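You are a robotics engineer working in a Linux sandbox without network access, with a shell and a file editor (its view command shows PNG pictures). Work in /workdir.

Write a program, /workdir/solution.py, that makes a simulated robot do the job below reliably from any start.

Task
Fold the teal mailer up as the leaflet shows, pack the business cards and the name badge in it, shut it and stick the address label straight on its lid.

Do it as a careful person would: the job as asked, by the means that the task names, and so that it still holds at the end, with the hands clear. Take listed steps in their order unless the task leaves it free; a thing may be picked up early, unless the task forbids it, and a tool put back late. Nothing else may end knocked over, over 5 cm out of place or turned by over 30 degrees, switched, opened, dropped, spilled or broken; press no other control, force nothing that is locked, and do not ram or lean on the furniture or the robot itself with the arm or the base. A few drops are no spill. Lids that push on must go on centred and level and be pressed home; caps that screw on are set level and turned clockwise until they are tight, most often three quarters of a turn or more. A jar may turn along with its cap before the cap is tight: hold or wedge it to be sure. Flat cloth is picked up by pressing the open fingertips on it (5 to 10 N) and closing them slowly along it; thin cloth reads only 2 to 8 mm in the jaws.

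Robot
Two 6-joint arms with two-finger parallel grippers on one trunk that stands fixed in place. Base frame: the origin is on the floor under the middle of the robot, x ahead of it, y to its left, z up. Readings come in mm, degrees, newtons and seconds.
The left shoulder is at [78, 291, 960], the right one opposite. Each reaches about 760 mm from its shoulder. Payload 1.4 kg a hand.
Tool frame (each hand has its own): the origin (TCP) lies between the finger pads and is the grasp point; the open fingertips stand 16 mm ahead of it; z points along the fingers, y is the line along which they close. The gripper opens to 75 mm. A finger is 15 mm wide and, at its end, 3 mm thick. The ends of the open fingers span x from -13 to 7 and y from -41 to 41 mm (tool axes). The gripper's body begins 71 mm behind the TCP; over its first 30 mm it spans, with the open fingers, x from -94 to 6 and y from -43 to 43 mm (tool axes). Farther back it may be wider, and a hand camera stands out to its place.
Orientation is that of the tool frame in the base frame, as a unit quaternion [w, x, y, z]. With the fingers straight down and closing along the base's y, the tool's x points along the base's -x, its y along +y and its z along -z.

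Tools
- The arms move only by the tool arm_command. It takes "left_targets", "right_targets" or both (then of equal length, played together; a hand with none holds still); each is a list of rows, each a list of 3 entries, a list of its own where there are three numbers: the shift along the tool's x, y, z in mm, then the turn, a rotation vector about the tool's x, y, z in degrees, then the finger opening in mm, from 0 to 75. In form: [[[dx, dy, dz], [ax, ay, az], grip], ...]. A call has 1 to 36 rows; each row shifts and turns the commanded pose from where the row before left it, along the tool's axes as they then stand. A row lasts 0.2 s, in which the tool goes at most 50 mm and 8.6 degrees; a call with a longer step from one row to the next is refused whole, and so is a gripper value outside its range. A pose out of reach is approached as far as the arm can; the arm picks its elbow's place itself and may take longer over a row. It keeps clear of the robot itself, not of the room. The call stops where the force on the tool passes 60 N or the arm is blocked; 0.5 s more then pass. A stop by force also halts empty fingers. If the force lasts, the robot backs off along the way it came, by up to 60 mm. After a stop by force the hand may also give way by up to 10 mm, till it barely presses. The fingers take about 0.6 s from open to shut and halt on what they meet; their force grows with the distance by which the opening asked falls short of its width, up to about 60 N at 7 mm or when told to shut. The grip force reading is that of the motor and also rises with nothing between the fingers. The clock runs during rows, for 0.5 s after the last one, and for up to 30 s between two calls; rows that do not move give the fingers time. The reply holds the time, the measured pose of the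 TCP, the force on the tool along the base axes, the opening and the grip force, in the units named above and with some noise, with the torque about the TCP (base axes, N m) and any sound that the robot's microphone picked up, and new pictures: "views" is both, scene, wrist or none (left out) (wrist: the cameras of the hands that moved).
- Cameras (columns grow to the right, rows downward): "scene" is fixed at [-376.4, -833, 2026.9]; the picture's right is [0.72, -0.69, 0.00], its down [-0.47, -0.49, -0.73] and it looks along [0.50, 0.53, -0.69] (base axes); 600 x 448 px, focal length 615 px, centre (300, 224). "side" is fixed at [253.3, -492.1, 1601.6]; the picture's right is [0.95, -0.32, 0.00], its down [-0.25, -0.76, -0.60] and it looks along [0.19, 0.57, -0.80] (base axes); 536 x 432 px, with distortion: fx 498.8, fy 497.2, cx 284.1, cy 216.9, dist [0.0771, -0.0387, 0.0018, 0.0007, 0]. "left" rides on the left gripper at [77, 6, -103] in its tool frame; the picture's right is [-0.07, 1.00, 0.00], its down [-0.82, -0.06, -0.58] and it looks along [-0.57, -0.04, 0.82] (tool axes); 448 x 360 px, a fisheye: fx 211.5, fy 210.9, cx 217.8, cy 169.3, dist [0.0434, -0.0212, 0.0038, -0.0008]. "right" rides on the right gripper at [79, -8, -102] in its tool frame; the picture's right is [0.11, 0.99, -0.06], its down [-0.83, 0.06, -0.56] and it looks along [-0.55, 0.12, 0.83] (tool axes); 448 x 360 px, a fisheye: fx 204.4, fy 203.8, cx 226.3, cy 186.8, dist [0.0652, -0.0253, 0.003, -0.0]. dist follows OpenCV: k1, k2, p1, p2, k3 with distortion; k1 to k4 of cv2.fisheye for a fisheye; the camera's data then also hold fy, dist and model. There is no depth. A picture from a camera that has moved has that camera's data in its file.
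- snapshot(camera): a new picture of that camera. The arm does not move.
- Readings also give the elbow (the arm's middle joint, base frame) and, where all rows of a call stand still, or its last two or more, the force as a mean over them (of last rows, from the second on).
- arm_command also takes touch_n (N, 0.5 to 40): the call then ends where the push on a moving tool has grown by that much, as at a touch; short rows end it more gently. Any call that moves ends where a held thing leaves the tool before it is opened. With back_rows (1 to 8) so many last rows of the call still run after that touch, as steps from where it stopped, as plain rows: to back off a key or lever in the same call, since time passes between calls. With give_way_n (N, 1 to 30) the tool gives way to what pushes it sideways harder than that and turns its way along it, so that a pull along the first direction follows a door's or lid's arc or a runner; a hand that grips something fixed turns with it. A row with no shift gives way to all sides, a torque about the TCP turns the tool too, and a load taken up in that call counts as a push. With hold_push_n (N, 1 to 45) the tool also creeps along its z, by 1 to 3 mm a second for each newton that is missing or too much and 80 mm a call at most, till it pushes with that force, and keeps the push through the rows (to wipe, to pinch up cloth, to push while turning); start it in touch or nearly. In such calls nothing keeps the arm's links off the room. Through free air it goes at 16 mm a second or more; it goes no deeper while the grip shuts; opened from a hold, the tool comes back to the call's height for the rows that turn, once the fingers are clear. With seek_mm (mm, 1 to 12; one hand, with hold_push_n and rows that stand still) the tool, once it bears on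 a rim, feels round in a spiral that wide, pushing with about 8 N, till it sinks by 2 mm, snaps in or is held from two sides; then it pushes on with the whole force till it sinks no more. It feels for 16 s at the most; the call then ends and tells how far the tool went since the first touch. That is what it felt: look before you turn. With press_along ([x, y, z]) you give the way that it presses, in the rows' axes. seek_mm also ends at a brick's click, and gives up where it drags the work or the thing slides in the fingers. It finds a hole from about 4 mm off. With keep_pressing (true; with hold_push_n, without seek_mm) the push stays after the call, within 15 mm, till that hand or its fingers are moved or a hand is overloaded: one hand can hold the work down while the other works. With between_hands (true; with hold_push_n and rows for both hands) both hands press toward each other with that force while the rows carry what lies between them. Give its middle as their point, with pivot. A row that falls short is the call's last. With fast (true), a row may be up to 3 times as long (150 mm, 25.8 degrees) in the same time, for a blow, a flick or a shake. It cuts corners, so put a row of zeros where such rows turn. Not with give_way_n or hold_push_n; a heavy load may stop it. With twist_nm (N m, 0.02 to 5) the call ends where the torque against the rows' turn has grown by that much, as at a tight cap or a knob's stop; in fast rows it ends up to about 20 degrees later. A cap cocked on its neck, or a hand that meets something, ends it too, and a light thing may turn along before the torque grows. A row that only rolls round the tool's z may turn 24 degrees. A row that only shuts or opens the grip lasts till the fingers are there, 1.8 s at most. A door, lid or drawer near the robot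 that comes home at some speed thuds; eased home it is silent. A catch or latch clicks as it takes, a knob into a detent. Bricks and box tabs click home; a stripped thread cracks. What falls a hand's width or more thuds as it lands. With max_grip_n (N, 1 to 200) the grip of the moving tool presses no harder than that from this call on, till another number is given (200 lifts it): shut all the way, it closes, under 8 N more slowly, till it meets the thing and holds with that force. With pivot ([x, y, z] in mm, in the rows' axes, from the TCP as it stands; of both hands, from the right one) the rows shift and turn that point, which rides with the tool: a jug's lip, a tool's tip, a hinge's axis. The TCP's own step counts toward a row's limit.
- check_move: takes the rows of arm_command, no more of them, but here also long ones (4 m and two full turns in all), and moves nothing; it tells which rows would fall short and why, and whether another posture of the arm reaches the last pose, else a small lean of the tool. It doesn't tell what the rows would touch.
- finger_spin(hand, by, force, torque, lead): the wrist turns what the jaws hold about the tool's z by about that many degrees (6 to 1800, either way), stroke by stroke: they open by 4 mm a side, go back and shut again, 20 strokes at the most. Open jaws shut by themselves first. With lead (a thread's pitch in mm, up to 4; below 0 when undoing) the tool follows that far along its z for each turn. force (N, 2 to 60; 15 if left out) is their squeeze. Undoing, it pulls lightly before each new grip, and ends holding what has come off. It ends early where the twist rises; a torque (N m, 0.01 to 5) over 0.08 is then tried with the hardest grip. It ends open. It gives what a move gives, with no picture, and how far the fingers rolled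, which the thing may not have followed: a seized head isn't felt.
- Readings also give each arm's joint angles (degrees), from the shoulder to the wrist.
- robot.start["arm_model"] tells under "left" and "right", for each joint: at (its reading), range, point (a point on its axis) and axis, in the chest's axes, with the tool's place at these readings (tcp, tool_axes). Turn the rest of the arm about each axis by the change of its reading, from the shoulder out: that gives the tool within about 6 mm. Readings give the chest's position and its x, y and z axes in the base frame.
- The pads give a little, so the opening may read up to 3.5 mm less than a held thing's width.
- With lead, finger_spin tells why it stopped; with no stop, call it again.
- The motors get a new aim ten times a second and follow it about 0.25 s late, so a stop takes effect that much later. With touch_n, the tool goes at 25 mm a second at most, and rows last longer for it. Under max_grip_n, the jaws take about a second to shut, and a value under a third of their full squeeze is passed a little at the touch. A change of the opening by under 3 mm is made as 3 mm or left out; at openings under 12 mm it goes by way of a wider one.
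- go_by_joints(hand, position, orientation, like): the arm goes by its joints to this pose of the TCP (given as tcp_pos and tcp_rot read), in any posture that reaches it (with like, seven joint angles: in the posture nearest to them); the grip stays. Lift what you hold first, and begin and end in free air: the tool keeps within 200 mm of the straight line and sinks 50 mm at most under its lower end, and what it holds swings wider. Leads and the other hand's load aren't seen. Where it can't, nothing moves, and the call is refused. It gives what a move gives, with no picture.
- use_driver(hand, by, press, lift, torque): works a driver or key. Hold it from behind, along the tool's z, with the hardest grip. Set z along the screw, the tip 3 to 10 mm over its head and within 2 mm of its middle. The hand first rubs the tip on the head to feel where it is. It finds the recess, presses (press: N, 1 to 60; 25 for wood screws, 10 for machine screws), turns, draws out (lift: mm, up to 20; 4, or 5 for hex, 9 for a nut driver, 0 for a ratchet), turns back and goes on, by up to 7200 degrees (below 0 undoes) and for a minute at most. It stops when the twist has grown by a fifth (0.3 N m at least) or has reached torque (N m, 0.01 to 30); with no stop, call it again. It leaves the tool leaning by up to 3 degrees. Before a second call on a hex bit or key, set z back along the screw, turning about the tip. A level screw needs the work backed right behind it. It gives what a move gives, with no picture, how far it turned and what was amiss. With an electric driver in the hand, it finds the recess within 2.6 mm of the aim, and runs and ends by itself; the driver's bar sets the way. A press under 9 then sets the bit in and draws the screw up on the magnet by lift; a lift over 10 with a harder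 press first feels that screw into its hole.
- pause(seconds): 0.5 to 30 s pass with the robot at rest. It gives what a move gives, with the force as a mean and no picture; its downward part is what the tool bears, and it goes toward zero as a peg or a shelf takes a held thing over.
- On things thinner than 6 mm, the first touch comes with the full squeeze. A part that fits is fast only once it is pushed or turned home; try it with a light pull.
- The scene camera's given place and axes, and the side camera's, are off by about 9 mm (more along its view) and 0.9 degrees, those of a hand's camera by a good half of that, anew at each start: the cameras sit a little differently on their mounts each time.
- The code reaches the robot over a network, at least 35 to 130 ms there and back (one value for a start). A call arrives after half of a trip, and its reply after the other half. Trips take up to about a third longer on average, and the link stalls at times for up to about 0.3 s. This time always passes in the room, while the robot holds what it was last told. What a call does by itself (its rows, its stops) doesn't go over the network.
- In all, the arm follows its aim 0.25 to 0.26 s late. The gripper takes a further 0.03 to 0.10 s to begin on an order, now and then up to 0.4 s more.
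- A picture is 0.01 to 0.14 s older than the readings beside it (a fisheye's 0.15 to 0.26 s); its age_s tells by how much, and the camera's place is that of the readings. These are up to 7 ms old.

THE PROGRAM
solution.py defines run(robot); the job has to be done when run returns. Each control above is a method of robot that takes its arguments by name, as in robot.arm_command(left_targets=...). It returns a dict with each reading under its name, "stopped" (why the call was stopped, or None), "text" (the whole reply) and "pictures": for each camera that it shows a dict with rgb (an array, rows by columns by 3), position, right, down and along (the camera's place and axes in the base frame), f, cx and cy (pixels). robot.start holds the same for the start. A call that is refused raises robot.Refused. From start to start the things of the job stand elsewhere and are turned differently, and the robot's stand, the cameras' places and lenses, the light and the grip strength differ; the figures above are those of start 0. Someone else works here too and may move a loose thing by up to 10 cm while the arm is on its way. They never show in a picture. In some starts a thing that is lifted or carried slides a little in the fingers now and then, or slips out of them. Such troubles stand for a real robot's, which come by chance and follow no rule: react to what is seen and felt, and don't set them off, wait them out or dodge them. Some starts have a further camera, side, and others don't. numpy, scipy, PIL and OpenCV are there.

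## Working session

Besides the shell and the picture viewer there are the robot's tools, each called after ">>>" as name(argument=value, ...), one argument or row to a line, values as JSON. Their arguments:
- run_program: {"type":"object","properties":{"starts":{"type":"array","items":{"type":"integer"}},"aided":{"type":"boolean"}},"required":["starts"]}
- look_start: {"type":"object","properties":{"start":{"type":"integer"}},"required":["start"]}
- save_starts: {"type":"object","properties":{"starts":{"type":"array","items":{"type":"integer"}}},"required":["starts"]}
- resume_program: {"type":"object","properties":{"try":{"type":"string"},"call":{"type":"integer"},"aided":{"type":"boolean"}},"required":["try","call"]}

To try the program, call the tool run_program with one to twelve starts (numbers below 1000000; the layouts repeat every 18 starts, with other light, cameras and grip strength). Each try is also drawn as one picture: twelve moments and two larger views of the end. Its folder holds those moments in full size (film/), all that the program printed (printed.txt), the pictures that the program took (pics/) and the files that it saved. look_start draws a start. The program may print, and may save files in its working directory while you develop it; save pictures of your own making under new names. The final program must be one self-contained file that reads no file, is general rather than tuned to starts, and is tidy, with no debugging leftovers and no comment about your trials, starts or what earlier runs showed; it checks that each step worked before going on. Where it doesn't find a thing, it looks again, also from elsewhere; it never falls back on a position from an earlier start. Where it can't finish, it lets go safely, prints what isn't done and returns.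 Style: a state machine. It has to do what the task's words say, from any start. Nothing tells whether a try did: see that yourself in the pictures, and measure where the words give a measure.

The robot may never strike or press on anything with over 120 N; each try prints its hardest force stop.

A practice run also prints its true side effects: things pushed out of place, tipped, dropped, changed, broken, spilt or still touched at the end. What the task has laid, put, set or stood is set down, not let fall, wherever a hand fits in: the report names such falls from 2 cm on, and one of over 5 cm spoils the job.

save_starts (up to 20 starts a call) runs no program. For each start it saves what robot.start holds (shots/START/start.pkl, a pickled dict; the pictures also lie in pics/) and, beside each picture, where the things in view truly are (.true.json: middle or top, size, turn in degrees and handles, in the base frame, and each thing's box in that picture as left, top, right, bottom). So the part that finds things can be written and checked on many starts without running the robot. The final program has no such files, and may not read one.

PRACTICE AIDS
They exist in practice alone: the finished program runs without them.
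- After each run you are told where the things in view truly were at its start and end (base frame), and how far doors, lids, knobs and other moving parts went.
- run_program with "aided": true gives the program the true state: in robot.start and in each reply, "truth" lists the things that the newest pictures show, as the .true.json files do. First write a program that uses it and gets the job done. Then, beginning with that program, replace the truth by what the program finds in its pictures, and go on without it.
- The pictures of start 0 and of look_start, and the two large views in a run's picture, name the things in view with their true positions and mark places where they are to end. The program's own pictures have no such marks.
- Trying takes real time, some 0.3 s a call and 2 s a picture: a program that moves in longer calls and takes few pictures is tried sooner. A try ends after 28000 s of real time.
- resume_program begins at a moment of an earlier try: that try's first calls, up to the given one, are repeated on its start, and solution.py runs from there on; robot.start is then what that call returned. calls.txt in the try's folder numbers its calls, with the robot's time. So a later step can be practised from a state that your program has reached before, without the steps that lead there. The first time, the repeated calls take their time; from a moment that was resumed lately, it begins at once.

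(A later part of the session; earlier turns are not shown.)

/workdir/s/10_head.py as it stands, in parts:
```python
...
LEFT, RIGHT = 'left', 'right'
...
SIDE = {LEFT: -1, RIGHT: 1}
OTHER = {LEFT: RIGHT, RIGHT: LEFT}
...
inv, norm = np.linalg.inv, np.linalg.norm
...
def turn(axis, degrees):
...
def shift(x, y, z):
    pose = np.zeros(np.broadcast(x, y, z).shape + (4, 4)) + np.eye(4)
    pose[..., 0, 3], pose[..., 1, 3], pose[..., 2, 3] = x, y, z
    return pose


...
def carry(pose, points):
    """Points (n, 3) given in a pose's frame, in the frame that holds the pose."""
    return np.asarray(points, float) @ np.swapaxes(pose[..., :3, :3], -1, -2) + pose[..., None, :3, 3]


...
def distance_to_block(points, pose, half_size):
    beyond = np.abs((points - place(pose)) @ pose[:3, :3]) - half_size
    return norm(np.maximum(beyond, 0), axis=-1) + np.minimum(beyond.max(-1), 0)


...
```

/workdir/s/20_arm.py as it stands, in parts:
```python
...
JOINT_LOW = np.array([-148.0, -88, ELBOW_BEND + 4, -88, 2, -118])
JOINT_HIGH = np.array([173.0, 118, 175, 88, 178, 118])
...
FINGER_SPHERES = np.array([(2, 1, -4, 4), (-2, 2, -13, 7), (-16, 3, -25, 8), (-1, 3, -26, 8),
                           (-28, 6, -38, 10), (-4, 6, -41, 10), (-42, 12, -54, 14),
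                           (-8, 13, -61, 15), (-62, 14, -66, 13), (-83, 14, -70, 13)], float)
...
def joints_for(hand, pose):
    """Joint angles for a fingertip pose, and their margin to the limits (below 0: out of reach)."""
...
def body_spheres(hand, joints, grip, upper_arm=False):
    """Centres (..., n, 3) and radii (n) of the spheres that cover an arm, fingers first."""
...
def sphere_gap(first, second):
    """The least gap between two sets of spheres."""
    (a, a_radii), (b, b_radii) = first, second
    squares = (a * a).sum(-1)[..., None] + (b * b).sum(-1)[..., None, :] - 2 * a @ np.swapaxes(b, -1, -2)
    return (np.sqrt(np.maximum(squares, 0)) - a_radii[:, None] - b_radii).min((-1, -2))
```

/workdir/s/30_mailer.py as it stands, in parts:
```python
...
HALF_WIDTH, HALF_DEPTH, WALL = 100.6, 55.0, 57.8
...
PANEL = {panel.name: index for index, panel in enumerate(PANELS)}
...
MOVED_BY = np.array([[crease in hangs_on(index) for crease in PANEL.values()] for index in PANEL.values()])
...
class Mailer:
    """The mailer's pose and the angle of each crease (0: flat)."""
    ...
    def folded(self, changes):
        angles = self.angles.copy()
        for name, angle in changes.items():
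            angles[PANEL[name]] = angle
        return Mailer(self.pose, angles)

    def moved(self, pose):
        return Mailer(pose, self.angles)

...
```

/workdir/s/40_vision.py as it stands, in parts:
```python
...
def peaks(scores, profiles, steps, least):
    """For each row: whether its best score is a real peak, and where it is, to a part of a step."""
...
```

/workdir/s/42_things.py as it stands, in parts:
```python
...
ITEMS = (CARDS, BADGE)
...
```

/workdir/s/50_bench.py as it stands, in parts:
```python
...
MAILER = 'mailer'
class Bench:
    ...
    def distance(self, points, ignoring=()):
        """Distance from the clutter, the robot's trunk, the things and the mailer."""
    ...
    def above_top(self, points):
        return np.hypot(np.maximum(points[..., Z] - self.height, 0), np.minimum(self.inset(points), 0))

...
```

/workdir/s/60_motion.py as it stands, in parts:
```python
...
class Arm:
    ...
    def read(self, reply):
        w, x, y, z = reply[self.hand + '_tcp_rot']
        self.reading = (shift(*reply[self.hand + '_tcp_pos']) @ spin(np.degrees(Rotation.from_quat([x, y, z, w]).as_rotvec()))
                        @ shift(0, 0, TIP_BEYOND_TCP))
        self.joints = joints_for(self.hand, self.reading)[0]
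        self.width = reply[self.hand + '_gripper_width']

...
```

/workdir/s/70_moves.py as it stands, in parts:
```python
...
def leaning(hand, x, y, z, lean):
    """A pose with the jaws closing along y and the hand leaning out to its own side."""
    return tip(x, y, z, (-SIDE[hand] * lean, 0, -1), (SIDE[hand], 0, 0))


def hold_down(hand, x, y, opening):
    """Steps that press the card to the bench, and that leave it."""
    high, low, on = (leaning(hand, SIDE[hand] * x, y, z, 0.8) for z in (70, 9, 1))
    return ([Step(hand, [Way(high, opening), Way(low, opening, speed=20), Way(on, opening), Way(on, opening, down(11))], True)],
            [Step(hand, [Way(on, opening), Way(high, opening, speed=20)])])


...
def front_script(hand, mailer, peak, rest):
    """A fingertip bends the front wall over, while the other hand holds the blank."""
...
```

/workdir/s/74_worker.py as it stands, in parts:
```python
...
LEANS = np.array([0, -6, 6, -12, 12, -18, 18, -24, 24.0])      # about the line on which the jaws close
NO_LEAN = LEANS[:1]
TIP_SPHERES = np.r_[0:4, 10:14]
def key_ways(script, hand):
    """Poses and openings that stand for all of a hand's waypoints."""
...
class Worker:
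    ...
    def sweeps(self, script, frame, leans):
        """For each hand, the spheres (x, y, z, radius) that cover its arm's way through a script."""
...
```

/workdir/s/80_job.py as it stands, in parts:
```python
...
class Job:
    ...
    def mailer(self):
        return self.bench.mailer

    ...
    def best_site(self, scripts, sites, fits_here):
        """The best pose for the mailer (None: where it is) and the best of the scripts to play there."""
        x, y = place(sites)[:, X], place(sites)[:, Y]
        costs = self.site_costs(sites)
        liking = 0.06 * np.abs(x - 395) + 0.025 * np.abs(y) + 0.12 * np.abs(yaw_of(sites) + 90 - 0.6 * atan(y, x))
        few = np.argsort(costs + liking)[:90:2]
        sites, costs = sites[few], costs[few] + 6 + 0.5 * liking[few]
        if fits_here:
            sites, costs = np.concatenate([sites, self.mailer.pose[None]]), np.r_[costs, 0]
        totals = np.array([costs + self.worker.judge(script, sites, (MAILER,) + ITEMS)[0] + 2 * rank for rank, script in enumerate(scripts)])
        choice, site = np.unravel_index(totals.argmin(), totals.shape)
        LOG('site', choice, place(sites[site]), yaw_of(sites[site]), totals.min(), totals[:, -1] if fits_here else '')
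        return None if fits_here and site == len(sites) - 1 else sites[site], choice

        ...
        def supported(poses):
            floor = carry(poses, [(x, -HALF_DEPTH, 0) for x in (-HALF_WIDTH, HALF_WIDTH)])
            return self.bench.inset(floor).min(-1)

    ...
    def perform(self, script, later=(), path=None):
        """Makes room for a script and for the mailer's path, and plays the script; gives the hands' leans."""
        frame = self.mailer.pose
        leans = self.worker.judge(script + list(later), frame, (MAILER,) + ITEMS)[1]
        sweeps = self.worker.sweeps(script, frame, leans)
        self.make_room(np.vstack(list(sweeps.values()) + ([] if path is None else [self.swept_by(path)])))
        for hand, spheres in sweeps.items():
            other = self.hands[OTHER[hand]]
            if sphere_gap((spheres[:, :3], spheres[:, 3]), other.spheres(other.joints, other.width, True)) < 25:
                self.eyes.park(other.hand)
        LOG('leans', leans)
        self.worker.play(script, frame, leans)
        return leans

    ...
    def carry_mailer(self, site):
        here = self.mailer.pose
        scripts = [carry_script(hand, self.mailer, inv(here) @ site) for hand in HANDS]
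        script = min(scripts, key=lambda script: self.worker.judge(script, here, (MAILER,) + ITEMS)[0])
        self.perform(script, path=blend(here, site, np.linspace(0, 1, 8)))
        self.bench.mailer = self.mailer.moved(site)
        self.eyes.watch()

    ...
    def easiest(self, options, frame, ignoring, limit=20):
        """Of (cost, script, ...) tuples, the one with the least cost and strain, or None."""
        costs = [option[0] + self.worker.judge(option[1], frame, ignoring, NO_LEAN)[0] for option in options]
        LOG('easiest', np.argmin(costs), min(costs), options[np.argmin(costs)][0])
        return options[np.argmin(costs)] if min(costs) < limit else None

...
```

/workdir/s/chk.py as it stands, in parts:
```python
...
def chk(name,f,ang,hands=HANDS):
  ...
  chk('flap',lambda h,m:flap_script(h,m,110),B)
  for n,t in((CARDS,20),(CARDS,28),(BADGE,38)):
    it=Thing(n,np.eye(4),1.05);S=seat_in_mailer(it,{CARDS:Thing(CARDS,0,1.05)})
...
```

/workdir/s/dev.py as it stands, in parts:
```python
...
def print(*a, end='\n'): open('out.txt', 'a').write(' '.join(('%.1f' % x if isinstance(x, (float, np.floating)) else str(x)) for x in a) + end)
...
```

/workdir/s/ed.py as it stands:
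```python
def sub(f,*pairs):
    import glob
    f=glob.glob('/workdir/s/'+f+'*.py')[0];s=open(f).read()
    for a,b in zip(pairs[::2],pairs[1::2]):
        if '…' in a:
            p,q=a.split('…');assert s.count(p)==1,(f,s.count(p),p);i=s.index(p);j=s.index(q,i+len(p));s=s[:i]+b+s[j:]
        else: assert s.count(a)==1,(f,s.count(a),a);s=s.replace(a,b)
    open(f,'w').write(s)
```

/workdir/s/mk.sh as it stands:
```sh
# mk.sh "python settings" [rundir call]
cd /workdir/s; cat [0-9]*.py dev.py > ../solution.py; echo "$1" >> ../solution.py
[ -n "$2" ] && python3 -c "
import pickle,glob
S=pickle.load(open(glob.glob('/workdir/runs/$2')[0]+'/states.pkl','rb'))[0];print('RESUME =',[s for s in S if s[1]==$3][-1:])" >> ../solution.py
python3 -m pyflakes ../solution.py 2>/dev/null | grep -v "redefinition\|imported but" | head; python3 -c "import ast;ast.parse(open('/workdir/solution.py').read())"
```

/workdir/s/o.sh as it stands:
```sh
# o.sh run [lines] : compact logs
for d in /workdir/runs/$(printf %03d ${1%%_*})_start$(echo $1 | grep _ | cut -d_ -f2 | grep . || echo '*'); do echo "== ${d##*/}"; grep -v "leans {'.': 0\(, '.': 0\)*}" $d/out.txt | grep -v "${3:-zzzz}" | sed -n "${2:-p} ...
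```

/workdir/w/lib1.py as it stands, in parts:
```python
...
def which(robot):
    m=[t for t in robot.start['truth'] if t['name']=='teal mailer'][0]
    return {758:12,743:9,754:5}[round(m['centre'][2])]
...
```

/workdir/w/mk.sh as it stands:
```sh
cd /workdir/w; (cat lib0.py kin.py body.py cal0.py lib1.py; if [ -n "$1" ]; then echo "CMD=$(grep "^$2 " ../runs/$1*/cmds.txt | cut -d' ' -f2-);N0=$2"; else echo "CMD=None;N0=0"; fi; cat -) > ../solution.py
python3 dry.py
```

```bash
cd /workdir/s; python3 - <<'E'
from ed import sub
sub('74',"    def strains(self…    def sweeps(", '''    def strains(self, hand, poses, grips, ignoring, frames=None, blocks=()):
        """For each pose: 0 if it is well in reach and clear of everything, else the more the worse."""
        joints, margin = joints_for(hand, poses)
        centres, radii = body_spheres(hand, joints, grips)
        gaps = (self.bench.distance(centres, ignoring) - radii).min(-1)
        above = np.delete(self.bench.above_top(centres) - radii, TIP_SPHERES, -1).min(-1)
        for block in blocks:
            hand_gaps = distance_to_block(carry(inv(frames), centres), *block) - radii
            gaps = np.minimum(gaps, 10 + hand_gaps[..., 2 * len(FINGER_SPHERES):].min(-1) / 3)
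        return 4 * np.maximum(6 - margin, 0) + 3 * np.maximum(12 - gaps, 0) + 3 * np.maximum(2 - above, 0)

    def judge(self, script, frames, ignoring, leans=NO_LEAN, blocks=()):
        """For each frame, the strain of a script played there, and each hand's best lean."""
        total, best, frames = 0, {}, frames[..., None, :, :]
        for hand in {step.hand for step in script}:
            poses, grips = key_ways(script, hand)
            strains = np.array([self.strains(hand, frames @ poses @ turn(Y, lean), grips, ignoring, frames, blocks).max(-1)
                                + 0.3 * abs(lean) for lean in leans])
            total, best[hand] = total + strains.min(0), leans[strains.argmin(0)]
        return total, best

    def judge_at_mailer(self, script, sites, leans=LEANS):
        """Judges a script in the mailer's frame; a lid that it leaves standing is in the wrists' way."""
        bent = [PANEL[name] for step in script for name in step.folds]
        standing = MOVED_BY[:, PANEL['lid']] & ~MOVED_BY[:, bent].any(1)
        blocks = list(itertools.compress(self.bench.mailer.moved(np.eye(4)).blocks(), standing))
        return self.judge(script, sites, (MAILER,) + ITEMS, leans, blocks)

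''')
import re
f='/workdir/s/80_job.py';s=open(f).read()
s=s.replace("self.worker.judge(script, sites, (MAILER,) + ITEMS)","self.worker.judge_at_mailer(script, sites)")
s=s.replace("self.worker.judge(script + list(later), frame, (MAILER,) + ITEMS)","self.worker.judge_at_mailer(script + list(later), frame)")
s=s.replace("self.worker.judge(script, here, (MAILER,) + ITEMS)","self.worker.judge_at_mailer(script, here)")
s=s.replace(", NO_LEAN)",")")
open(f,'w').write(s)
E
grep -n "judge" 76_shove.py; cat 76_shove.py | sed -n 1,200p; sed -i 's/((CARDS,20),(CARDS,28),(BADGE,38))/((CARDS,20),(CARDS,28),(CARDS,35),(CARDS,40),(BADGE,38))/' chk.py; python3 chk.py
```

```text
# ------------------------------------------------------------------------- sliding the flat blank

# Inside corners of the blank's outline: where a fingertip sits, and where it comes down beside it.
NOOKS = np.array([[(s * x, y, 0) for x, y in nook] for s in (-1, 1) for nook in
                  (((151, -59.5), (166, -71)), ((151, 59.5), (166, 73)), ((113, 116), (138, 125)), ((92, 222), (108, 232)))])
NOOK_PAIRS = np.array([pair for a, b in ((0, 1), (1, 0), (2, 2), (0, 2), (2, 0), (0, 3), (3, 0)) for pair in ((a, b + 4), (b + 4, a))])
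RIM = EDGE_POINTS[::5]


def pushing(hand, points):
    """Poses for shut fingertips on the bench, as upright as the reach allows."""
    out = points - SHOULDER[hand]
    tilt = np.interp(norm(out[..., :2], axis=-1), (250, 450, 680), (-10, 6, 48))
    return shift(*np.moveaxis(points, -1, 0)) @ turn(Z, atan(out[..., Y], out[..., X])) @ turn(Y, 180 - tilt) @ shift(-3, 0, 0)


class Slider:
    """Moves the flat blank with two fingertips, set into opposite inside corners of its outline."""
    BEARING, SQUEEZE, DRAG = 1.8, 0.8, 1.4

    def __init__(self, worker):
        self.worker, self.hands, self.bench = worker, worker.hands, worker.bench

    def hardship(self, poses):
        """For each of these poses of the blank: the cost of passing it, and the room at each pair of corners."""
        bench, ground = self.bench, GRID + [0, 0, self.bench.height + 5]

        def on_map(values, points):
            return sample(values, ((points[..., :2] - GRID[0, 0, :2]) / CELL)[..., ::-1], values.min())

        fixed = bench.distance(ground, (MAILER,) + ITEMS)
        rim, nooks, landings = carry(poses, RIM), carry(poses, NOOKS[:, 0]), carry(poses, NOOKS[:, 1])
        rooms = [(nooks[:, NOOK_PAIRS[:, 0], Y] - nooks[:, NOOK_PAIRS[:, 1], Y] - 110) / 3]
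        for k, hand in enumerate(HANDS):
            room = np.min([fixed - 40, bench.inset(ground) - 26, 655 - norm((ground - SHOULDER[hand])[..., :2], axis=-1)], 0)
            rooms.append(np.minimum(on_map(room, nooks), on_map(room, landings))[:, NOOK_PAIRS[:, k]])
        return (1 + 0.02 * np.maximum(28 - on_map(fixed, rim).min(1), 0) ** 2
                + 0.03 * np.clip(25 - on_map(bench.distance(ground, (MAILER,)), rim).min(1), 0, 25)
                + np.maximum(90 - bench.inset(place(poses @ shift(*BLANK_BALANCE))), 0)), np.float32(np.min(rooms, 0))

    def path(self, goal):
        """Poses of the blank, from where it lies to the goal."""
        axes = np.arange(300, 641, 20.0), np.arange(-340, 341, 20.0), np.arange(0, 360, 10.0)
        states = np.stack(np.meshgrid(*axes, indexing='ij'), -1)
        index, states = np.arange(states.size // 3).reshape(states.shape[:3]), states.reshape(-1, 3)

        def poses_of(states):
            return shift(states[:, 0], states[:, 1], place(goal)[Z]) @ turn(Z, states[:, 2]) @ inv(shift(*BLANK_MIDDLE))

        def lengths(steps):
            return norm(np.c_[steps[:, :2], 2.8 * wrap(steps[:, 2])], axis=1)

        hardship, rooms = (np.concatenate(parts) for parts in zip(*(self.hardship(poses_of(part)) for part in np.array_split(states, 12))))
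        sources = np.tile(index.ravel(), 27)
        targets = np.concatenate([np.roll(index, step, (0, 1, 2)).ravel() for step in itertools.product((-1, 0, 1), repeat=3)])
        spans = lengths(states[targets] - states[sources])
        costs = spans * (hardship[sources] + hardship[targets] + np.maximum(-np.minimum(rooms[sources], rooms[targets]).max(1), 0))
        graph = csr_matrix((costs[spans < 50], (sources[spans < 50], targets[spans < 50])))
        ends = np.array([np.r_[place(pose @ shift(*BLANK_MIDDLE))[:2], yaw_of(pose)] for pose in (self.bench.mailer.pose, goal)])
        first, last = (lengths(states - end).argmin() for end in ends)
        toward = csgraph.dijkstra(graph, indices=last, return_predecessors=True)[1]
        chain = [first]
        while chain[-1] != last:
            chain.append(toward[chain[-1]])
        course = np.vstack([ends[:1], states[chain[1:-1]], ends[1:]])
        course[:, 2] = np.unwrap(course[:, 2], period=360)
        for _ in range(3):
            course[1:-1] = (course[:-2] + course[1:-1] + course[2:]) / 3
        return poses_of(course)

    def stroke(self, path):
        """For the pair of corners that follows the path farthest: each hand's poses, from its landing on."""
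        options = []
        for pair in NOOK_PAIRS:
            tracks = {hand: pushing(hand, np.vstack([carry(path[0], NOOKS[nook, 1:]), carry(path, NOOKS[nook, :1])[:, 0]]) - UP)
                      for hand, nook in zip(HANDS, pair)}
            rooms = [sphere_gap(*(body_spheres(hand, joints_for(hand, tracks[hand])[0], 0, True) for hand in HANDS)) - 25]
            for hand, poses in tracks.items():
                rooms += [20 - self.worker.strains(hand, shift(0, 0, 5) @ poses, 0, (MAILER,)), self.bench.inset(place(poses)) - 10]
            room = np.minimum.accumulate(np.min(rooms, 0))
            options.append(((room > 0).sum(), room[room > 0].sum(), tracks))
        count, _, tracks = max(options, key=lambda option: option[:2])
        if count < 3:
            raise Setback('the blank offers the fingertips no hold')
        return {hand: poses[:count] for hand, poses in tracks.items()}

    def slide(self, path):
        hands, tracks = self.hands, self.stroke(path)
        for hand in sorted(HANDS, key=lambda hand: SIDE[hand] * place(tracks[hand][0])[Y]):
            hands.go(hand, shift(0, 0, 35) @ tracks[hand][0], 0)
        hands.together({hand: [Way(poses[0]), Way(poses[0], force=down(self.BEARING))] for hand, poses in tracks.items()})
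        urge = {hand: np.zeros(3) for hand in HANDS}
        count = len(tracks[LEFT])
        for k in list(range(1, count)) + [count - 1] * 2:
            inward = {hand: unit(place(tracks[OTHER[hand]][k] - tracks[hand][k])) for hand in HANDS}
            hands.together({hand: [Way(poses[k], 0, urge[hand] + down(self.BEARING) + self.SQUEEZE * inward[hand]
                                       + self.DRAG * unit(place(poses[k] - poses[k - 1])), 9)] for hand, poses in tracks.items()})
            lags = {hand: place(tracks[hand][k] - hands[hand].pose) * [1, 1, 0] for hand in HANDS}
            caged = np.clip(np.mean([lags[hand] @ inward[hand] for hand in HANDS]), -5, 5)
            for hand in HANDS:
                urge[hand] = np.clip(urge[hand] + 0.07 * (lags[hand] - caged * inward[hand]), -2.5, 2.5)
        hands.together({hand: [Way(poses[-1]), Way(shift(*(8 * UP - 6 * inward[hand])) @ poses[-1]),
                               Way(shift(*(50 * UP - 10 * inward[hand])) @ poses[-1], speed=20)] for hand, poses in tracks.items()})
        self.bench.mailer = self.bench.mailer.moved(path[count - 2])


front l : l 40 flap s37 [-20 -17  13] r -16 flap s37 [58 -2  1]
front r : l -16 flap s37 [-58  -2   1] r 40 flap s37 [ 20 -17  13]
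ears l : l -1 left wing s19 [-92  17  12] r 14 front s7 [ 52 -56  31]
ears r : l 14 front s17 [-52 -56  31] r -1 right wing s9 [92 17 12]
side l : l -12 flap s37 [-98   0  23] r 14 front s7 [ 52 -55  31]
side r : l 14 front s17 [-52 -55  31] r -12 flap s37 [98  0 23]
carry l : l 16 left top s7 [-52 -57  31]
carry r : r 16 right top s17 [ 52 -57  31]
wing l : l 7 flap s16 [-56  60 120] r -12 flap s6 [ 55  60 151]
wing r : l -12 flap s16 [-55  60 151] r 7 flap s6 [ 56  60 120]
flap l : l -3 left wing s29 [-15  83 157]
flap r : r -3 right wing s31 [ 15  83 157]
business cards r : r -42 flap s37 [24  3  8]
business cards r : r -41 flap s37 [24  3  9]
business cards r : r -42 flap s37 [24  3 10]
business cards r : r -42 flap s37 [24  3 11]
name badge r : r -3 left inner s7 [-52   7  10]
```

```bash
cd /workdir/s; cat /workdir/w/steps.txt | cut -c1-420; sed -n 1,40p 42_things.py
```

```text
L,R='left','right'
def ears(b,h):
    s=-1 if h==L else 1
    Q=lambda a,c:b.O([-s*a,c,-1],[0,-1,0])
    z=12
    b.mv(h,((s*165,-90,80),Q(.8,.75),0),((s*138,-78,z),Q(.8,.75),0))
    b.mv(h,*[((s*x,y,z),Q(.8,c),0) for x,y,c in((137,-50,.75),(130,-32,.75),(115,-22,.7),(92,-18,.5),(70,-24,.35))],v=10,views='both')
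    b.wait(8)
    b.mv(h,((s*92,-5,z),Q(.9,.35),0),((s*175,-5,z),Q(.9,.2),0),((s*185,20,z),Q(.9,.1),0),((s*175,85,z),None,0),((s*138,80,z),None,0),views='wrist')
    b.mv(h,*[((s*x,y,z),Q(.9,c),0) for x,y,c in((137,55,.1),(130,36,.1),(115,24,.6),(92,18,.8),(70,24,.9))],v=10,views='both')
    b.wait(8)
    b.mv(h,((s*92,0,z),Q(.9,.6),0),((s*175,0,z),Q(.9,.35),0),views='both')
def pinch(b,h):
    s=-1 if h==L else 1
    Q=b.O([-s*.75,0,-1],[s,0,0])
    b.mv(h,((s*100,-66,100),Q,36),((s*55,-64,34),Q,36),((s*55,-57,32),Q,0),(None,None,0),(None,None,0),(None,None,0,(0,0,-5)),views='both')
def fork(b,s,phi,f=22):
    z=np.array([-s*sind(phi)*cosd(f),sind(f),-cosd(phi)*cosd(f)]);return b.O(z,[0,-1,0])
def side(b,h):
    s=-1 if h==L else 1
    b.mv(h,*[((s*(103+95*cosd(a)),0,95*sind(a)),fork(b,s,50),0) for a in(15,30,45,60,75,90)],v=12,views='both')
    for phi,g,z in((50,50,45),(25,50,45),(5,48,42),(0,38,28),(0,25,18),(0,0,18)):
        b.mv(h,((s*(104-g/2*cosd(phi)-(g==0)*6),0,z+g/2*sind(phi)),fork(b,s,phi),g),(None,None,g),(None,None,g),v=8,w=5,views='both')
def wallpose(b,s,a,roll=0,lift=0):
    A=rx(np.radians(90-a));Bq=ry(np.radians(roll))
    return Bq@(A@[s*55,0,32]+[0,-55,0])+[0,0,lift],b.MR@Bq@A@frame([-s*.75,0,-1],x=[s,0,0]),0
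def raise_side(b,h):
    s=-1 if h==L else 1;o=R if h==L else L
    Q=b.O([-s*.3,1,-.8],[s,0,0])
    b.mv(h,((s*170,-90,60),Q,0),((s*150,-80,6),Q,0))
    b.mv(o,wallpose(b,-s,72),wallpose(b,-s,72,-s*7,32),v=10,views='both')
    b.mv(h,((s*150,-35,6),Q,0),v=15,views='both')
    b.mv(o,wallpose(b,-s,72),(None,None,0,(0,0,-5)),v=10,views='both');b.upd()
    for A in((20,35),(50,),(65,),(78,)): b.mv(h,*[((s*(103+48*cosd(a)),-35,48*sind(a)-8),Q,0) for a in A],v=8,views='both')
    b.mv(o,wallpose(b,-s,90)+((0,0,-5),),v=10,views='both');b.upd()
    b.mv(h,((s*150,-50,20),Q,0),((s*190,-80,30),Q,0),((s*210,-60,40),fork(b,s,50),0),((s*200,0,45),fork(b,s,50),0),views='both')
def side(b,h):
    s=-1 if h==L else 1
    b.mv(h,*[((s*(103+95*cosd(a)),0,95*sind(a)),fork(b,s,50),0) for a in(45,60,75,90)],v=12,views='both')
    for phi,g,z in((50,50,45),(25,50,45),(5,48,42),(0,38,28),(0,25,18),(0,0,18)):
        b.mv(h,((s*(104-g/2*cosd(phi)-(g==0)*6),0,z+g/2*sind(phi)),fork(b,s,phi),g),(None,None,g),(None,None,g),v=8,w=5,views='both')
def sidepose(b,s,roll=0):
    Bq=ry(np.radians(s*roll));return Bq@[-s*2.5,-5,28]+[s*100.6,0,0],b.MR@Bq@b.MR.T@fork(b,s,0,25),0
def side(b,h):
    s=-1 if h==L else 1
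    b.mv(h,*[((s*(103+95*cosd(a)),0,95*sind(a)),fork(b,s,p),0) for a,p in((45,60),(60,55),(75,50),(90,50))],v=12,views='both')
    for phi,g,z,f in((50,50,45,0),(25,50,45,0),(5,48,40,0),(0,38,26,0),(-5,25,22,0),(-8,0,22,5),(-8,0,22,5),(-14,0,22,10),(-20,0,22,15),(-4,0,22,3),(-2,7,24,0)):
        r=b.mv(h,((s*(102-g/2*cosd(phi)-(g==0)*4),0,z+g/2*sind(phi)),fork(b,s,phi),g,(0,0,-f)),*[(None,None,g,(0,0,-f))]*2,v=8,w=5,views='both')
        if (phi,g)==(-5,25): o=R if h==L else L;b.mv(o,(None,None,30),(None,None,30),(None,None,30),((-s*100,-30,90),None,30),((-s*170,-30,110),None,30))
def lidpose(b,s,lam,t,r,x=55,lean=1.2):
    A=rx(np.radians(lam));T=rx(np.radians(lam+t))
    return np.array([s*x,58,57.7])+A@[0,0,108]+T@[0,0,r],b.MR@T@frame([-s*lean,0,-1],x=[s,0,0])
def wing(b,h):
    s=-1 if h==L else 1;o=R if h==L else L
    b.mv(o,lidpose(b,-s,-3,5,36,120)+(45,),lidpose(b,-s,-3,0,-14)+(45,),*[(None,None,0)]*3,(None,None,0,(0,0,-3)),views='both');b.upd()
    Q=lambda a:b.O([-s*cosd(a),sind(a),-.4],[0,-1,0]);P=lambda w,r=36:(s*(92.6+r*cosd(w)),61-r*sind(w),120)
    b.mv(h,((s*190,0,130),Q(17),0),((s*185,90,120),None,0),((s*125,90,120),None,0))
    for W in((0,25,50),(75,100),(125,148,165,182)): b.mv(h,*[(P(w),Q(17+max(0,w-40)*.4),0) for w in W],v=10,views='both')
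    b.wait(15)
    b.mv(h,(P(120,45),None,0),(P(90,65),Q(40),0),((s*190,-20,150),Q(30),0),v=15,views='both')
    b.mv(o,*[(None,None,45)]*3,lidpose(b,-s,-3,5,36,120)+(45,),lidpose(b,-s,30,-30,70,190)+(45,))
def pack(b,n,x):
    t=b.T[n];c=np.array(t['centre']);sz=t['size'];u=rz(np.radians(t['yaw']+(90 if sz[1]>sz[0] else 0)))[:,0];u*=np.sign(u@[-1,-.5,0]);w=min(sz[:2])
    Q=frame(-u*tand(20)-[0,0,1],x=u);p=np.r_[c[:2],761]+u*4;g=min(75,w+20)
    b.go(right=[(p+[0,0,90]+u*30,Q,g),(p+[0,0,30],Q,g)]);b.go(right=[(p,Q,g),(p,Q,g)]+[(p,Q,w-5)]*3,v=10,views='wrist')
    Q2=b.MR@rx(np.radians(8))@frame([-tand(20),0,-1],x=[1,0,0])
    b.go(right=[(p+[0,0,100]+u*30,Q,w-5),(b.P(200,-20,100),Q2,w-5),(b.P(x+4,-20,95),Q2,w-5)],views='both');b.upd()
    b.mv(R,((x+4,-8,60),Q2),((x+4,2,9),Q2),v=12,views='both')
    b.mv(R,*[(None,None,w+7)]*3,((x+14,-8,60),Q2),((x+30,-20,100),Q2),v=15,views='both');print(b.T[n]['centre'])
def fingers(b,lam,r,t,tilt,g):
    A=rx(np.radians(lam));T=rx(np.radians(lam+t));Q=rx(np.radians(tilt))
    return np.array([0,55,57.7])+A@[0,0,108]+T@[0,2,r]+Q@[0,g/2,0],b.MR@Q@frame([-.3,0,-1],x=[1,0,0]),g
def rear(b,lam,d,tilt,g):
    Q=rx(np.radians(tilt))
    return np.array([0,55,57.7])+rx(np.radians(lam))@[0,2,108-d]-Q@[0,g/2,0],b.MR@Q@frame([-.3,0,-1],x=[1,0,0]),g
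def shut(b):
    p,Q,g=fingers(b,0,38,61,8,46)
    b.mv(R,(p+[130,-20,28],Q,g),(p+[0,0,22],Q,g),views='both');b.upd()
    for a in((0,38,61,5,46),(2,38,112,5,42),(20,38,115,15,38),(45,38,115,25,39),(58,38,115,30,41),(70,38,115,32,44)): b.mv(R,fingers(b,*a),v=8,w=4,views="wrist");b.snap(L)
    for a in((75,37,0,56),(92,37,0,56)): b.mv(R,rear(b,*a),v=8,w=4,views='both')
    b.mv(R,(None,None,None,(0,0,-6)),views='both')
    b.up(R,100,views="both");b.snap(L)
CARDS, BADGE, LABEL, FEEDER = 'business cards', 'name badge', 'address label', 'label feeder'
ITEMS = (CARDS, BADGE)
FEEDER_BEHIND_LABEL = 44.0
TINTS = {
    'blue': lambda view: (np.log(view.colour[..., 2] / view.colour[..., :2].max(-1)) - 0.08) / 0.3,
    'orange': lambda view: (np.log(view.red / view.colour[..., 1:].max(-1)) - 0.08) / 0.3,
    'pale': lambda view: np.minimum((view.red - 0.3) / 0.25, 3 - np.ptp(np.log(view.colour), axis=-1) / 0.12),
    'light': lambda view: (view.red - 0.35) / 0.3}

# How a thing's top looks. A patch is (tint, 1 if it has the tint or 0 if not, x from, x to, y from,
# y to) and is mirrored in y. A border is (tint, 1 if the tint is inside or -1, x from, x to, y).
Looks = namedtuple('Looks', 'size patches borders')
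LOOKS = {
    CARDS: Looks(np.array([90.0, 56, 18]),
                 [('blue', 1, 37, 43, -22, 22), ('pale', 1, -35, 22, -18, 18), ('blue', 0, 36, 44, 37, 47),
                  ('blue', 0, 52, 60, -25, 25), ('orange', 0, -45, 55, 20, 36)],
                 [('blue', 1, 35.3, 45, 28), ('light', 1, -45, 35.3, 28)]),
    BADGE: Looks(np.array([72.0, 36, 16]),
                 [('orange', 1, -28, 28, 15, 17), ('orange', 0, -20, 20, -5, 5), ('orange', 1, 32, 35, -12, 12),
                  ('orange', 0, -30, 30, 40, 50), ('orange', 0, 58, 66, -15, 15)],
                 [('orange', -1, -29.6, 29.6, 10.9), ('orange', 1, -36, 36, 18)]),
    LABEL: Looks(np.array([78.0, 56, 0]),
                 [('light', 1, -12, 34, -23, 23), ('light', 0, 0, 90, 35, 50), ('light', 0, 47, 92, -25, 25),
                  ('pale', 1, -36, 36, 21, 24)],
                 [('light', 1, -39, 39, 28)]),
    FEEDER: Looks(np.array([118.0, 120, 75.5]), [], [])}


class Thing(namedtuple('Thing', 'name pose scale')):
    """A thing seen. Its frame lies in the middle of its top, with x along its length."""

    @property
    def size(self):
        return LOOKS[self.name].size * [self.scale, self.scale, 1]

    def block(self):
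        return self.pose @ shift(0, 0, -self.size[Z] / 2), self.size / 2

    def corners(self):
        pose, half = self.block()
```

```bash
cd /workdir/s; python3 - <<'E'
from ed import sub
sub('80',"    def best_site(self, scripts, sites, fits_here):","    def best_site(self, scripts, sites, fits_here, leans=LEANS):",
"self.worker.judge_at_mailer(script, sites)[0]","self.worker.judge_at_mailer(script, sites, leans)[0]",
"    def work_on_mailer(self…        def supported(poses):",'''    def bring_mailer(self, scripts, leans=LEANS):
        """Takes the mailer to where one of the scripts can be played, and tells which."""
''',
"        site, choice = self.best_site([script + list(later)…    def perform(",'''        site, choice = self.best_site(scripts, sites[supported(sites) > 10], supported(self.mailer.pose) > 0, leans)
        if site is not None:
            self.carry_mailer(site)
        return choice

    def work_on_mailer(self, scripts, later=()):
        return self.perform(scripts[self.bring_mailer([script + list(later) for script in scripts])], later)

''',
"            return 'fold_ears'\n        peak","            return 'fold_ears' if self.mailer['back'] > 80 or self.peaks['back'] == 174 else 'fold_back'\n        peak")
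E
sh mk.sh "USE_TRUTH=True;VERBOSE=1;STOP='pack';LIMIT=12;PATIENCE=5" 054_start4 289
```

```text
(no output)
```

>>> resume_program(
  try="054_start4",
  call=289,
  aided=true,
)

```text
start 4: the program ran to its end; ended at 687 s after 68 calls; force stops 0; side effects: post badge broken; picture: runs/055_start4/film.png
truly, at the start (base frame, mm): teal mailer middle [520.0, 123.0, 744.0], turned 138.0 degrees; business cards middle [620.0, -277.0, 753.0], turned 52.0 degrees; teal mailer inside top [518.0, 120.0, 745.0], turned 138.0 degrees; name badge middle [436.0, -241.0, 751.0], turned -79.0 degrees; address label middle [640.0, 306.0, 818.0], turned -50.0 degrees; teal mailer right back ear middle [374.0, 143.0, 744.0], turned to 0.0 degrees (shut 90.0, open 0.0); teal mailer right lid wing middle [323.0, 73.0, 744.0], turned to 0.0 degrees (shut 90.0, open 0.0); teal mailer right inner wall middle [377.0, 251.0, 744.0], turned to 0.0 degrees (shut 90.0, open 0.0); teal mailer right wall top middle [400.0, 230.0, 744.0], turned to 0.0 degrees (shut 90.0, open 0.0); teal mailer right outer wall middle [423.0, 210.0, 744.0], turned to 0.0 degrees (shut 90.0, open 0.0); teal mailer lid middle [409.0, -1.0, 744.0], turned to -0.0 degrees (shut 90.0, open 0.0); teal mailer back wall middle [464.0, 60.0, 744.0], turned to -0.0 degrees (shut 90.0, open 0.0); teal mailer tuck flap middle [356.0, -61.0, 744.0], turned to -0.0 degrees (shut 90.0, open 0.0); teal mailer right front ear middle [483.0, 266.0, 744.0], turned to -0.0 degrees (shut 90.0, open 0.0); name slat middle [517.0, -468.0, 760.0], turned -83.0 degrees; teal mailer front wall middle [576.0, 186.0, 744.0], turned to 0.0 degrees (shut 90.0, open 0.0)
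truly, at the end (base frame, mm): teal mailer middle [476.0, 4.0, 744.0], turned -91.0 degrees; business cards middle [587.0, -298.0, 753.0], turned 0.0 degrees; teal mailer inside top [480.0, 4.0, 745.0], turned -91.0 degrees; name badge middle [470.0, -300.0, 751.0], turned 0.0 degrees; address label middle [640.0, 306.0, 818.0], turned -50.0 degrees; teal mailer tuck flap middle [528.0, 3.0, 935.0], turned to 0.5 degrees (shut 90.0, open 0.0); teal mailer right lid wing middle [531.0, -111.0, 857.0], turned to 1.2 degrees (shut 90.0, open 0.0); teal mailer lid middle [534.0, 3.0, 856.0], turned to 9.6 degrees (shut 90.0, open 0.0); teal mailer left lid wing middle [535.0, 117.0, 857.0], turned to 1.1 degrees (shut 90.0, open 0.0); teal mailer right back ear middle [533.0, -119.0, 771.0], turned to -1.2 degrees (shut 90.0, open 0.0); teal mailer right front ear middle [412.0, -118.0, 771.0], turned to -1.1 degrees (shut 90.0, open 0.0); teal mailer right outer wall middle [474.0, -126.0, 744.0], turned to 0.0 degrees (shut 90.0, open 0.0); teal mailer back wall middle [534.0, 3.0, 773.0], turned to 84.2 degrees (shut 90.0, open 0.0); teal mailer right wall top middle [474.0, -157.0, 744.0], turned to 0.1 degrees (shut 90.0, open 0.0); teal mailer front wall middle [414.0, 5.0, 772.0], turned to 75.0 degrees (shut 90.0, open 0.0); teal mailer right inner wall middle [473.0, -188.0, 744.0], turned to 0.1 degrees (shut 90.0, open 0.0)
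truly, parts that move: teal mailer right back ear turns from 90 (shut) to 0 (open) degrees: 0 at the start, -1.3 to 0.9 on the way, -1.2 at the end; teal mailer right lid wing turns from 90 (shut) to 0 (open) degrees: 0 at the start, 0 to 1.3 on the way, 1.2 at the end; teal mailer right inner wall turns from 90 (shut) to 0 (open) degrees: 0 at the start, 0 to 0.1 on the way, 0.1 at the end; teal mailer right wall top turns from 90 (shut) to 0 (open) degrees: 0 at the start, 0 to 0.1 on the way, 0.1 at the end; teal mailer right outer wall turns from 90 (shut) to 0 (open) degrees: 0 at the start, 0 to 0.6 on the way, 0 at the end; teal mailer lid turns from 90 (shut) to 0 (open) degrees: -0 at the start, -0 to 21.5 on the way, 9.6 at the end; teal mailer back wall turns from 90 (shut) to 0 (open) degrees: -0 at the start, -0 to 85.3 on the way, 84.2 at the end; teal mailer tuck flap turns from 90 (shut) to 0 (open) degrees: -0 at the start, -0 to 0.6 on the way, 0.5 at the end
```

```bash
cd /workdir/s; sh o.sh 55
```

```text
== 055_start4
#289 t509 fold_front
 site 0 [435 -5 745.9] -87.2 17.7 [17.7 19.9]
 .293 r e2,0,2 w0.0 M-1,1/0/0 
 .296 l e4,-14,3 w0.0 M-1,9/-2/0 fr=124
 .299 l e0,1,1 w0.0 M-1,9/-2/0 fr=73
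 .301 r e-1,-1,0 w0.0 M-1,9/-2/0 fr=73
 T 444,-4,746/-90 fr=73 ba=84 li=10
#305 t551 fold_front
 site 0 [444.2 -3.9 745.9] -89.6 20.0 [20 22.2]
 .310 r e2,-1,2 w0.0 M-4,0/0/0 
 !#312 the right forearm leant on something, up to 4 N: 
 .313 l e6,-11,9 w0.0 M-3,14/-4/0 fr=126
 .316 l e0,-1,0 w0.0 M-3,14/-4/0 fr=75
 .318 r e1,-2,-1 w0.0 M-4,13/-4/0 fr=75
 T 457,0,746/-94 fr=75 ba=85 li=10
#322 t596 fold_front
 site 1 [457.5 -0.4 745.9] -93.7 18.2 [19 18.2]
 .326 l e-1,-1,2 w0.0 M0,1/0/0 
 !#330 the left forearm leant on something, up to 4 N: 
 .331 r e-6,-9,11 w0.0 M-3,13/5/0 fr=127
 .334 r e1,-2,-2 w0.0 M-3,13/5/0 fr=75
 .336 l e-2,0,1 w0.0 M1,12/6/0 fr=75
 T 469,-3,746/-88 fr=75 ba=84 li=10
#340 t639 fold_front
 site 0 [468.6 -2.5 745.9] -87.8 17.3 [17.3 20.9]
 .345 r e1,-1,2 w0.0 M-1,1/0/0 
 !#347 the right forearm leant on something, up to 4 N: 
 .348 l e6,-12,11 w0.0 M0,11/-4/0 fr=126
 .351 l e-2,-1,1 w0.0 M0,11/-4/0 fr=75
 .353 r e-2,-2,0 w0.0 M-1,11/-4/0 fr=75
 T 479,-1,746/-91 fr=75 ba=84 li=10
Not finished: stopped at the step "fold_front".
#357 t686 real 143 cpu 7
```

```bash
cd /workdir/s; cat > a.py <<'E'
from off import *
for hand in (RIGHT,):
  for lean in (0.45,0.75,1.0):
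    print('lean',lean)
    for x in (340,380,420,470):
      o=[]
      for y in (-150,-50,0,50,150):
        F=shift(x,y,750)@turn(Z,-90);A=np.arange(66,170,4.)
        P=np.array([F@shift(0,-55,0)@turn(X,90-a)@leaning(hand,SIDE[hand]*50,0,33,lean) for a in A])
        j,m=joints_for(hand,P);c,r=body_spheres(hand,j,0);low=np.delete(c[...,2]-r-750,TIP_SPHERES,-1).min(-1)
        ok=np.minimum.accumulate((m>5)&(low>2));k=ok.sum()
        o.append('%d(%s)'%(A[k-1],'' if k==len(A) else 'j%d'%np.minimum(j-JOINT_LOW,JOINT_HIGH-j)[k].argmin() if m[k]<=5 else 'z'))
      print(x,*o)
E
python3 a.py; sh o.sh 49 | grep -A8 "lay_out" | tail -14
```

```text
lean 0.45
340 166(j2) 138(j3) 138(j3) 134(j3) 130(j3)
380 130(j3) 130(j3) 130(j3) 130(j3) 118(j2)
420 122(j3) 126(j3) 122(j3) 122(j3) 110(j2)
470 118(j3) 118(j3) 114(j3) 114(j3) 98(j2)
lean 0.75
340 166(j2) 142(j3) 142(j3) 146(j3) 142(j3)
380 130(j3) 134(j3) 138(j3) 138(j3) 134(j2)
420 126(j3) 130(j3) 130(j3) 130(j3) 122(j2)
470 118(j3) 122(j3) 122(j3) 122(j3) 110(j2)
lean 1.0
340 166(j2) 146(j3) 150(j3) 150(j3) 150(z)
380 130(j3) 138(j3) 142(j3) 146(j3) 142(j2)
420 126(j3) 134(j3) 134(j3) 138(j3) 134(j2)
470 118(j3) 122(j3) 126(j3) 126(j3) 118(j2)
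 !#200 stopped: stopped in row 3 (left hand): the held thing left the tool; the commanded pose is now the measured on stopped in row 3 (left hand): the held thing left 
 !#201 stopped: stopped in row 3 (left hand): the held thing left the tool; the commanded pose is now the measured on stopped in row 3 (left hand): the held thing left 
 .203 l e3,6,6 w9.4 M0,8/2/2 fr=32
 !#204 stopped: stopped in row 2 (left hand): the held thing left the tool; the commanded pose is now the measured on stopped in row 2 (left hand): the held thing left 
--
#221 t374 lay_out_blank
#221 t374 lift_lid
 site 0 [436.2 -9.7 745.9] -91.5 0.0 [0 2]
 easiest 3 1.0 1
 .228 r e1,-2,-5 w74.3 M0,0/0/0 
 .231 r e-2,1,-1 w65.3 M0,0/0/0 
 .233 r e-2,1,-1 w60.0 M0,0/0/0 
 !#234 stopped: stopped in row 4 (right hand): the held thing left the tool; the commanded pose is now the measured o stopped in row 4 (right hand): the held thing left
 .235 r e0,0,0 w46.5 M0,0/0/0 
```

```bash
cd /workdir/s; python3 - <<'E'
from ed import sub
sub('70',"point = shift(SIDE[hand] * 20, -HALF_DEPTH, above)","point = shift(-SIDE[hand] * 30, -HALF_DEPTH, above)","(-SIDE[hand] * 0.45, 0.3, -1), (SIDE[hand], 0, 0)), speed=10)","(-SIDE[hand] * 0.55, 0.3, -1), (SIDE[hand], 0, 0)), speed=10)",
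"hold_down(OTHER[hand], 58, -2, 0)","hold_down(OTHER[hand], 180, 10, 64)")
E
cat > a.py <<'E'
from chk import *
m=Mailer(np.eye(4)).folded(dict(up,front=69))
chk('front',lambda h,m:front_script(h,m,165,85),dict(up,front=69))
sc=front_script(RIGHT,m,165,85);w=sc[0].ways[-1];P,g=key_ways(sc,RIGHT)
print(sphere_gap(body_spheres(RIGHT,joints_for(RIGHT,F@P)[0],g),body_spheres(LEFT,joints_for(LEFT,F@w.pose)[0],w.grip)))
E
python3 a.py; sh mk.sh "USE_TRUTH=True;VERBOSE=1;STOP='pack';LIMIT=12;PATIENCE=5" 054_start4 289
```

```text
front l : l 43 flap s37 [ 30 -17  13] r 5 right wing s19 [180  10   1]
front r : l 5 left wing s9 [-180   10    1] r 43 flap s37 [-30 -17  13]
[105.38  62.39  86.4   74.31]
```

>>> resume_program(
  try="054_start4",
  call=289,
  aided=true,
)

```text
start 4: the program ran to its end; ended at 928 s after 214 calls; force stops 0; side effects: post badge broken; picture: runs/056_start4/film.png
truly, at the start (base frame, mm): teal mailer middle [520.0, 123.0, 744.0], turned 138.0 degrees; business cards middle [620.0, -277.0, 753.0], turned 52.0 degrees; teal mailer inside top [518.0, 120.0, 745.0], turned 138.0 degrees; name badge middle [436.0, -241.0, 751.0], turned -79.0 degrees; address label middle [640.0, 306.0, 818.0], turned -50.0 degrees; teal mailer right back ear middle [374.0, 143.0, 744.0], turned to 0.0 degrees (shut 90.0, open 0.0); teal mailer right lid wing middle [323.0, 73.0, 744.0], turned to 0.0 degrees (shut 90.0, open 0.0); teal mailer right inner wall middle [377.0, 251.0, 744.0], turned to 0.0 degrees (shut 90.0, open 0.0); teal mailer right wall top middle [400.0, 230.0, 744.0], turned to 0.0 degrees (shut 90.0, open 0.0); teal mailer right outer wall middle [423.0, 210.0, 744.0], turned to 0.0 degrees (shut 90.0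, open 0.0); teal mailer lid middle [409.0, -1.0, 744.0], turned to -0.0 degrees (shut 90.0, open 0.0); teal mailer back wall middle [464.0, 60.0, 744.0], turned to -0.0 degrees (shut 90.0, open 0.0); teal mailer tuck flap middle [356.0, -61.0, 744.0], turned to -0.0 degrees (shut 90.0, open 0.0); teal mailer right front ear middle [483.0, 266.0, 744.0], turned to -0.0 degrees (shut 90.0, open 0.0); name slat middle [517.0, -468.0, 760.0], turned -83.0 degrees; teal mailer front wall middle [576.0, 186.0, 744.0], turned to 0.0 degrees (shut 90.0, open 0.0)
truly, at the end (base frame, mm): teal mailer middle [517.0, -25.0, 744.0], turned -92.0 degrees; business cards middle [587.0, -298.0, 753.0], turned 0.0 degrees; teal mailer inside top [521.0, -25.0, 745.0], turned -92.0 degrees; name badge middle [470.0, -300.0, 751.0], turned 0.0 degrees; address label middle [640.0, 306.0, 818.0], turned -50.0 degrees; teal mailer left front ear middle [477.0, 71.0, 779.0], turned to 100.7 degrees (shut 90.0, open 0.0); teal mailer front wall middle [451.0, -22.0, 771.0], turned to 67.7 degrees (shut 90.0, open 0.0); teal mailer left back ear middle [559.0, 72.0, 777.0], turned to 90.0 degrees (shut 90.0, open 0.0); teal mailer left outer wall middle [521.0, 105.0, 744.0], turned to 0.1 degrees (shut 90.0, open 0.0); teal mailer tuck flap middle [605.0, -28.0, 933.0], turned to 0.3 degrees (shut 90.0, open 0.0); teal mailer right lid wing middle [589.0, -141.0, 855.0], turned to 4.3 degrees (shut 90.0, open 0.0); teal mailer back wall middle [579.0, -27.0, 772.0], turned to 74.8 degrees (shut 90.0, open 0.0); teal mailer left wall top middle [522.0, 137.0, 744.0], turned to 1.0 degrees (shut 90.0, open 0.0); teal mailer lid middle [594.0, -27.0, 854.0], turned to 7.3 degrees (shut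 90.0, open 0.0); teal mailer right front ear middle [470.0, -122.0, 779.0], turned to 89.6 degrees (shut 90.0, open 0.0); teal mailer left lid wing middle [598.0, 87.0, 855.0], turned to 1.0 degrees (shut 90.0, open 0.0)
truly, parts that move: teal mailer right back ear turns from 90 (shut) to 0 (open) degrees: 0 at the start, -1.3 to 141.9 on the way, 84.3 at the end; teal mailer right lid wing turns from 90 (shut) to 0 (open) degrees: 0 at the start, 0 to 4.3 on the way, 4.3 at the end; teal mailer right inner wall turns from 90 (shut) to 0 (open) degrees: 0 at the start, 0 to 129.3 on the way, 75.6 at the end; teal mailer right wall top turns from 90 (shut) to 0 (open) degrees: 0 at the start, -0.2 to 63.9 on the way, 30.9 at the end; teal mailer right outer wall turns from 90 (shut) to 0 (open) degrees: 0 at the start, 0 to 90.5 on the way, 50.9 at the end; teal mailer lid turns from 90 (shut) to 0 (open) degrees: -0 at the start, -0 to 9.7 on the way, 7.3 at the end; teal mailer back wall turns from 90 (shut) to 0 (open) degrees: -0 at the start, -0 to 84.5 on the way, 74.8 at the end; teal mailer tuck flap turns from 90 (shut) to 0 (open) degrees: -0 at the start, -0 to 0.6 on the way, 0.3 at the end
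```

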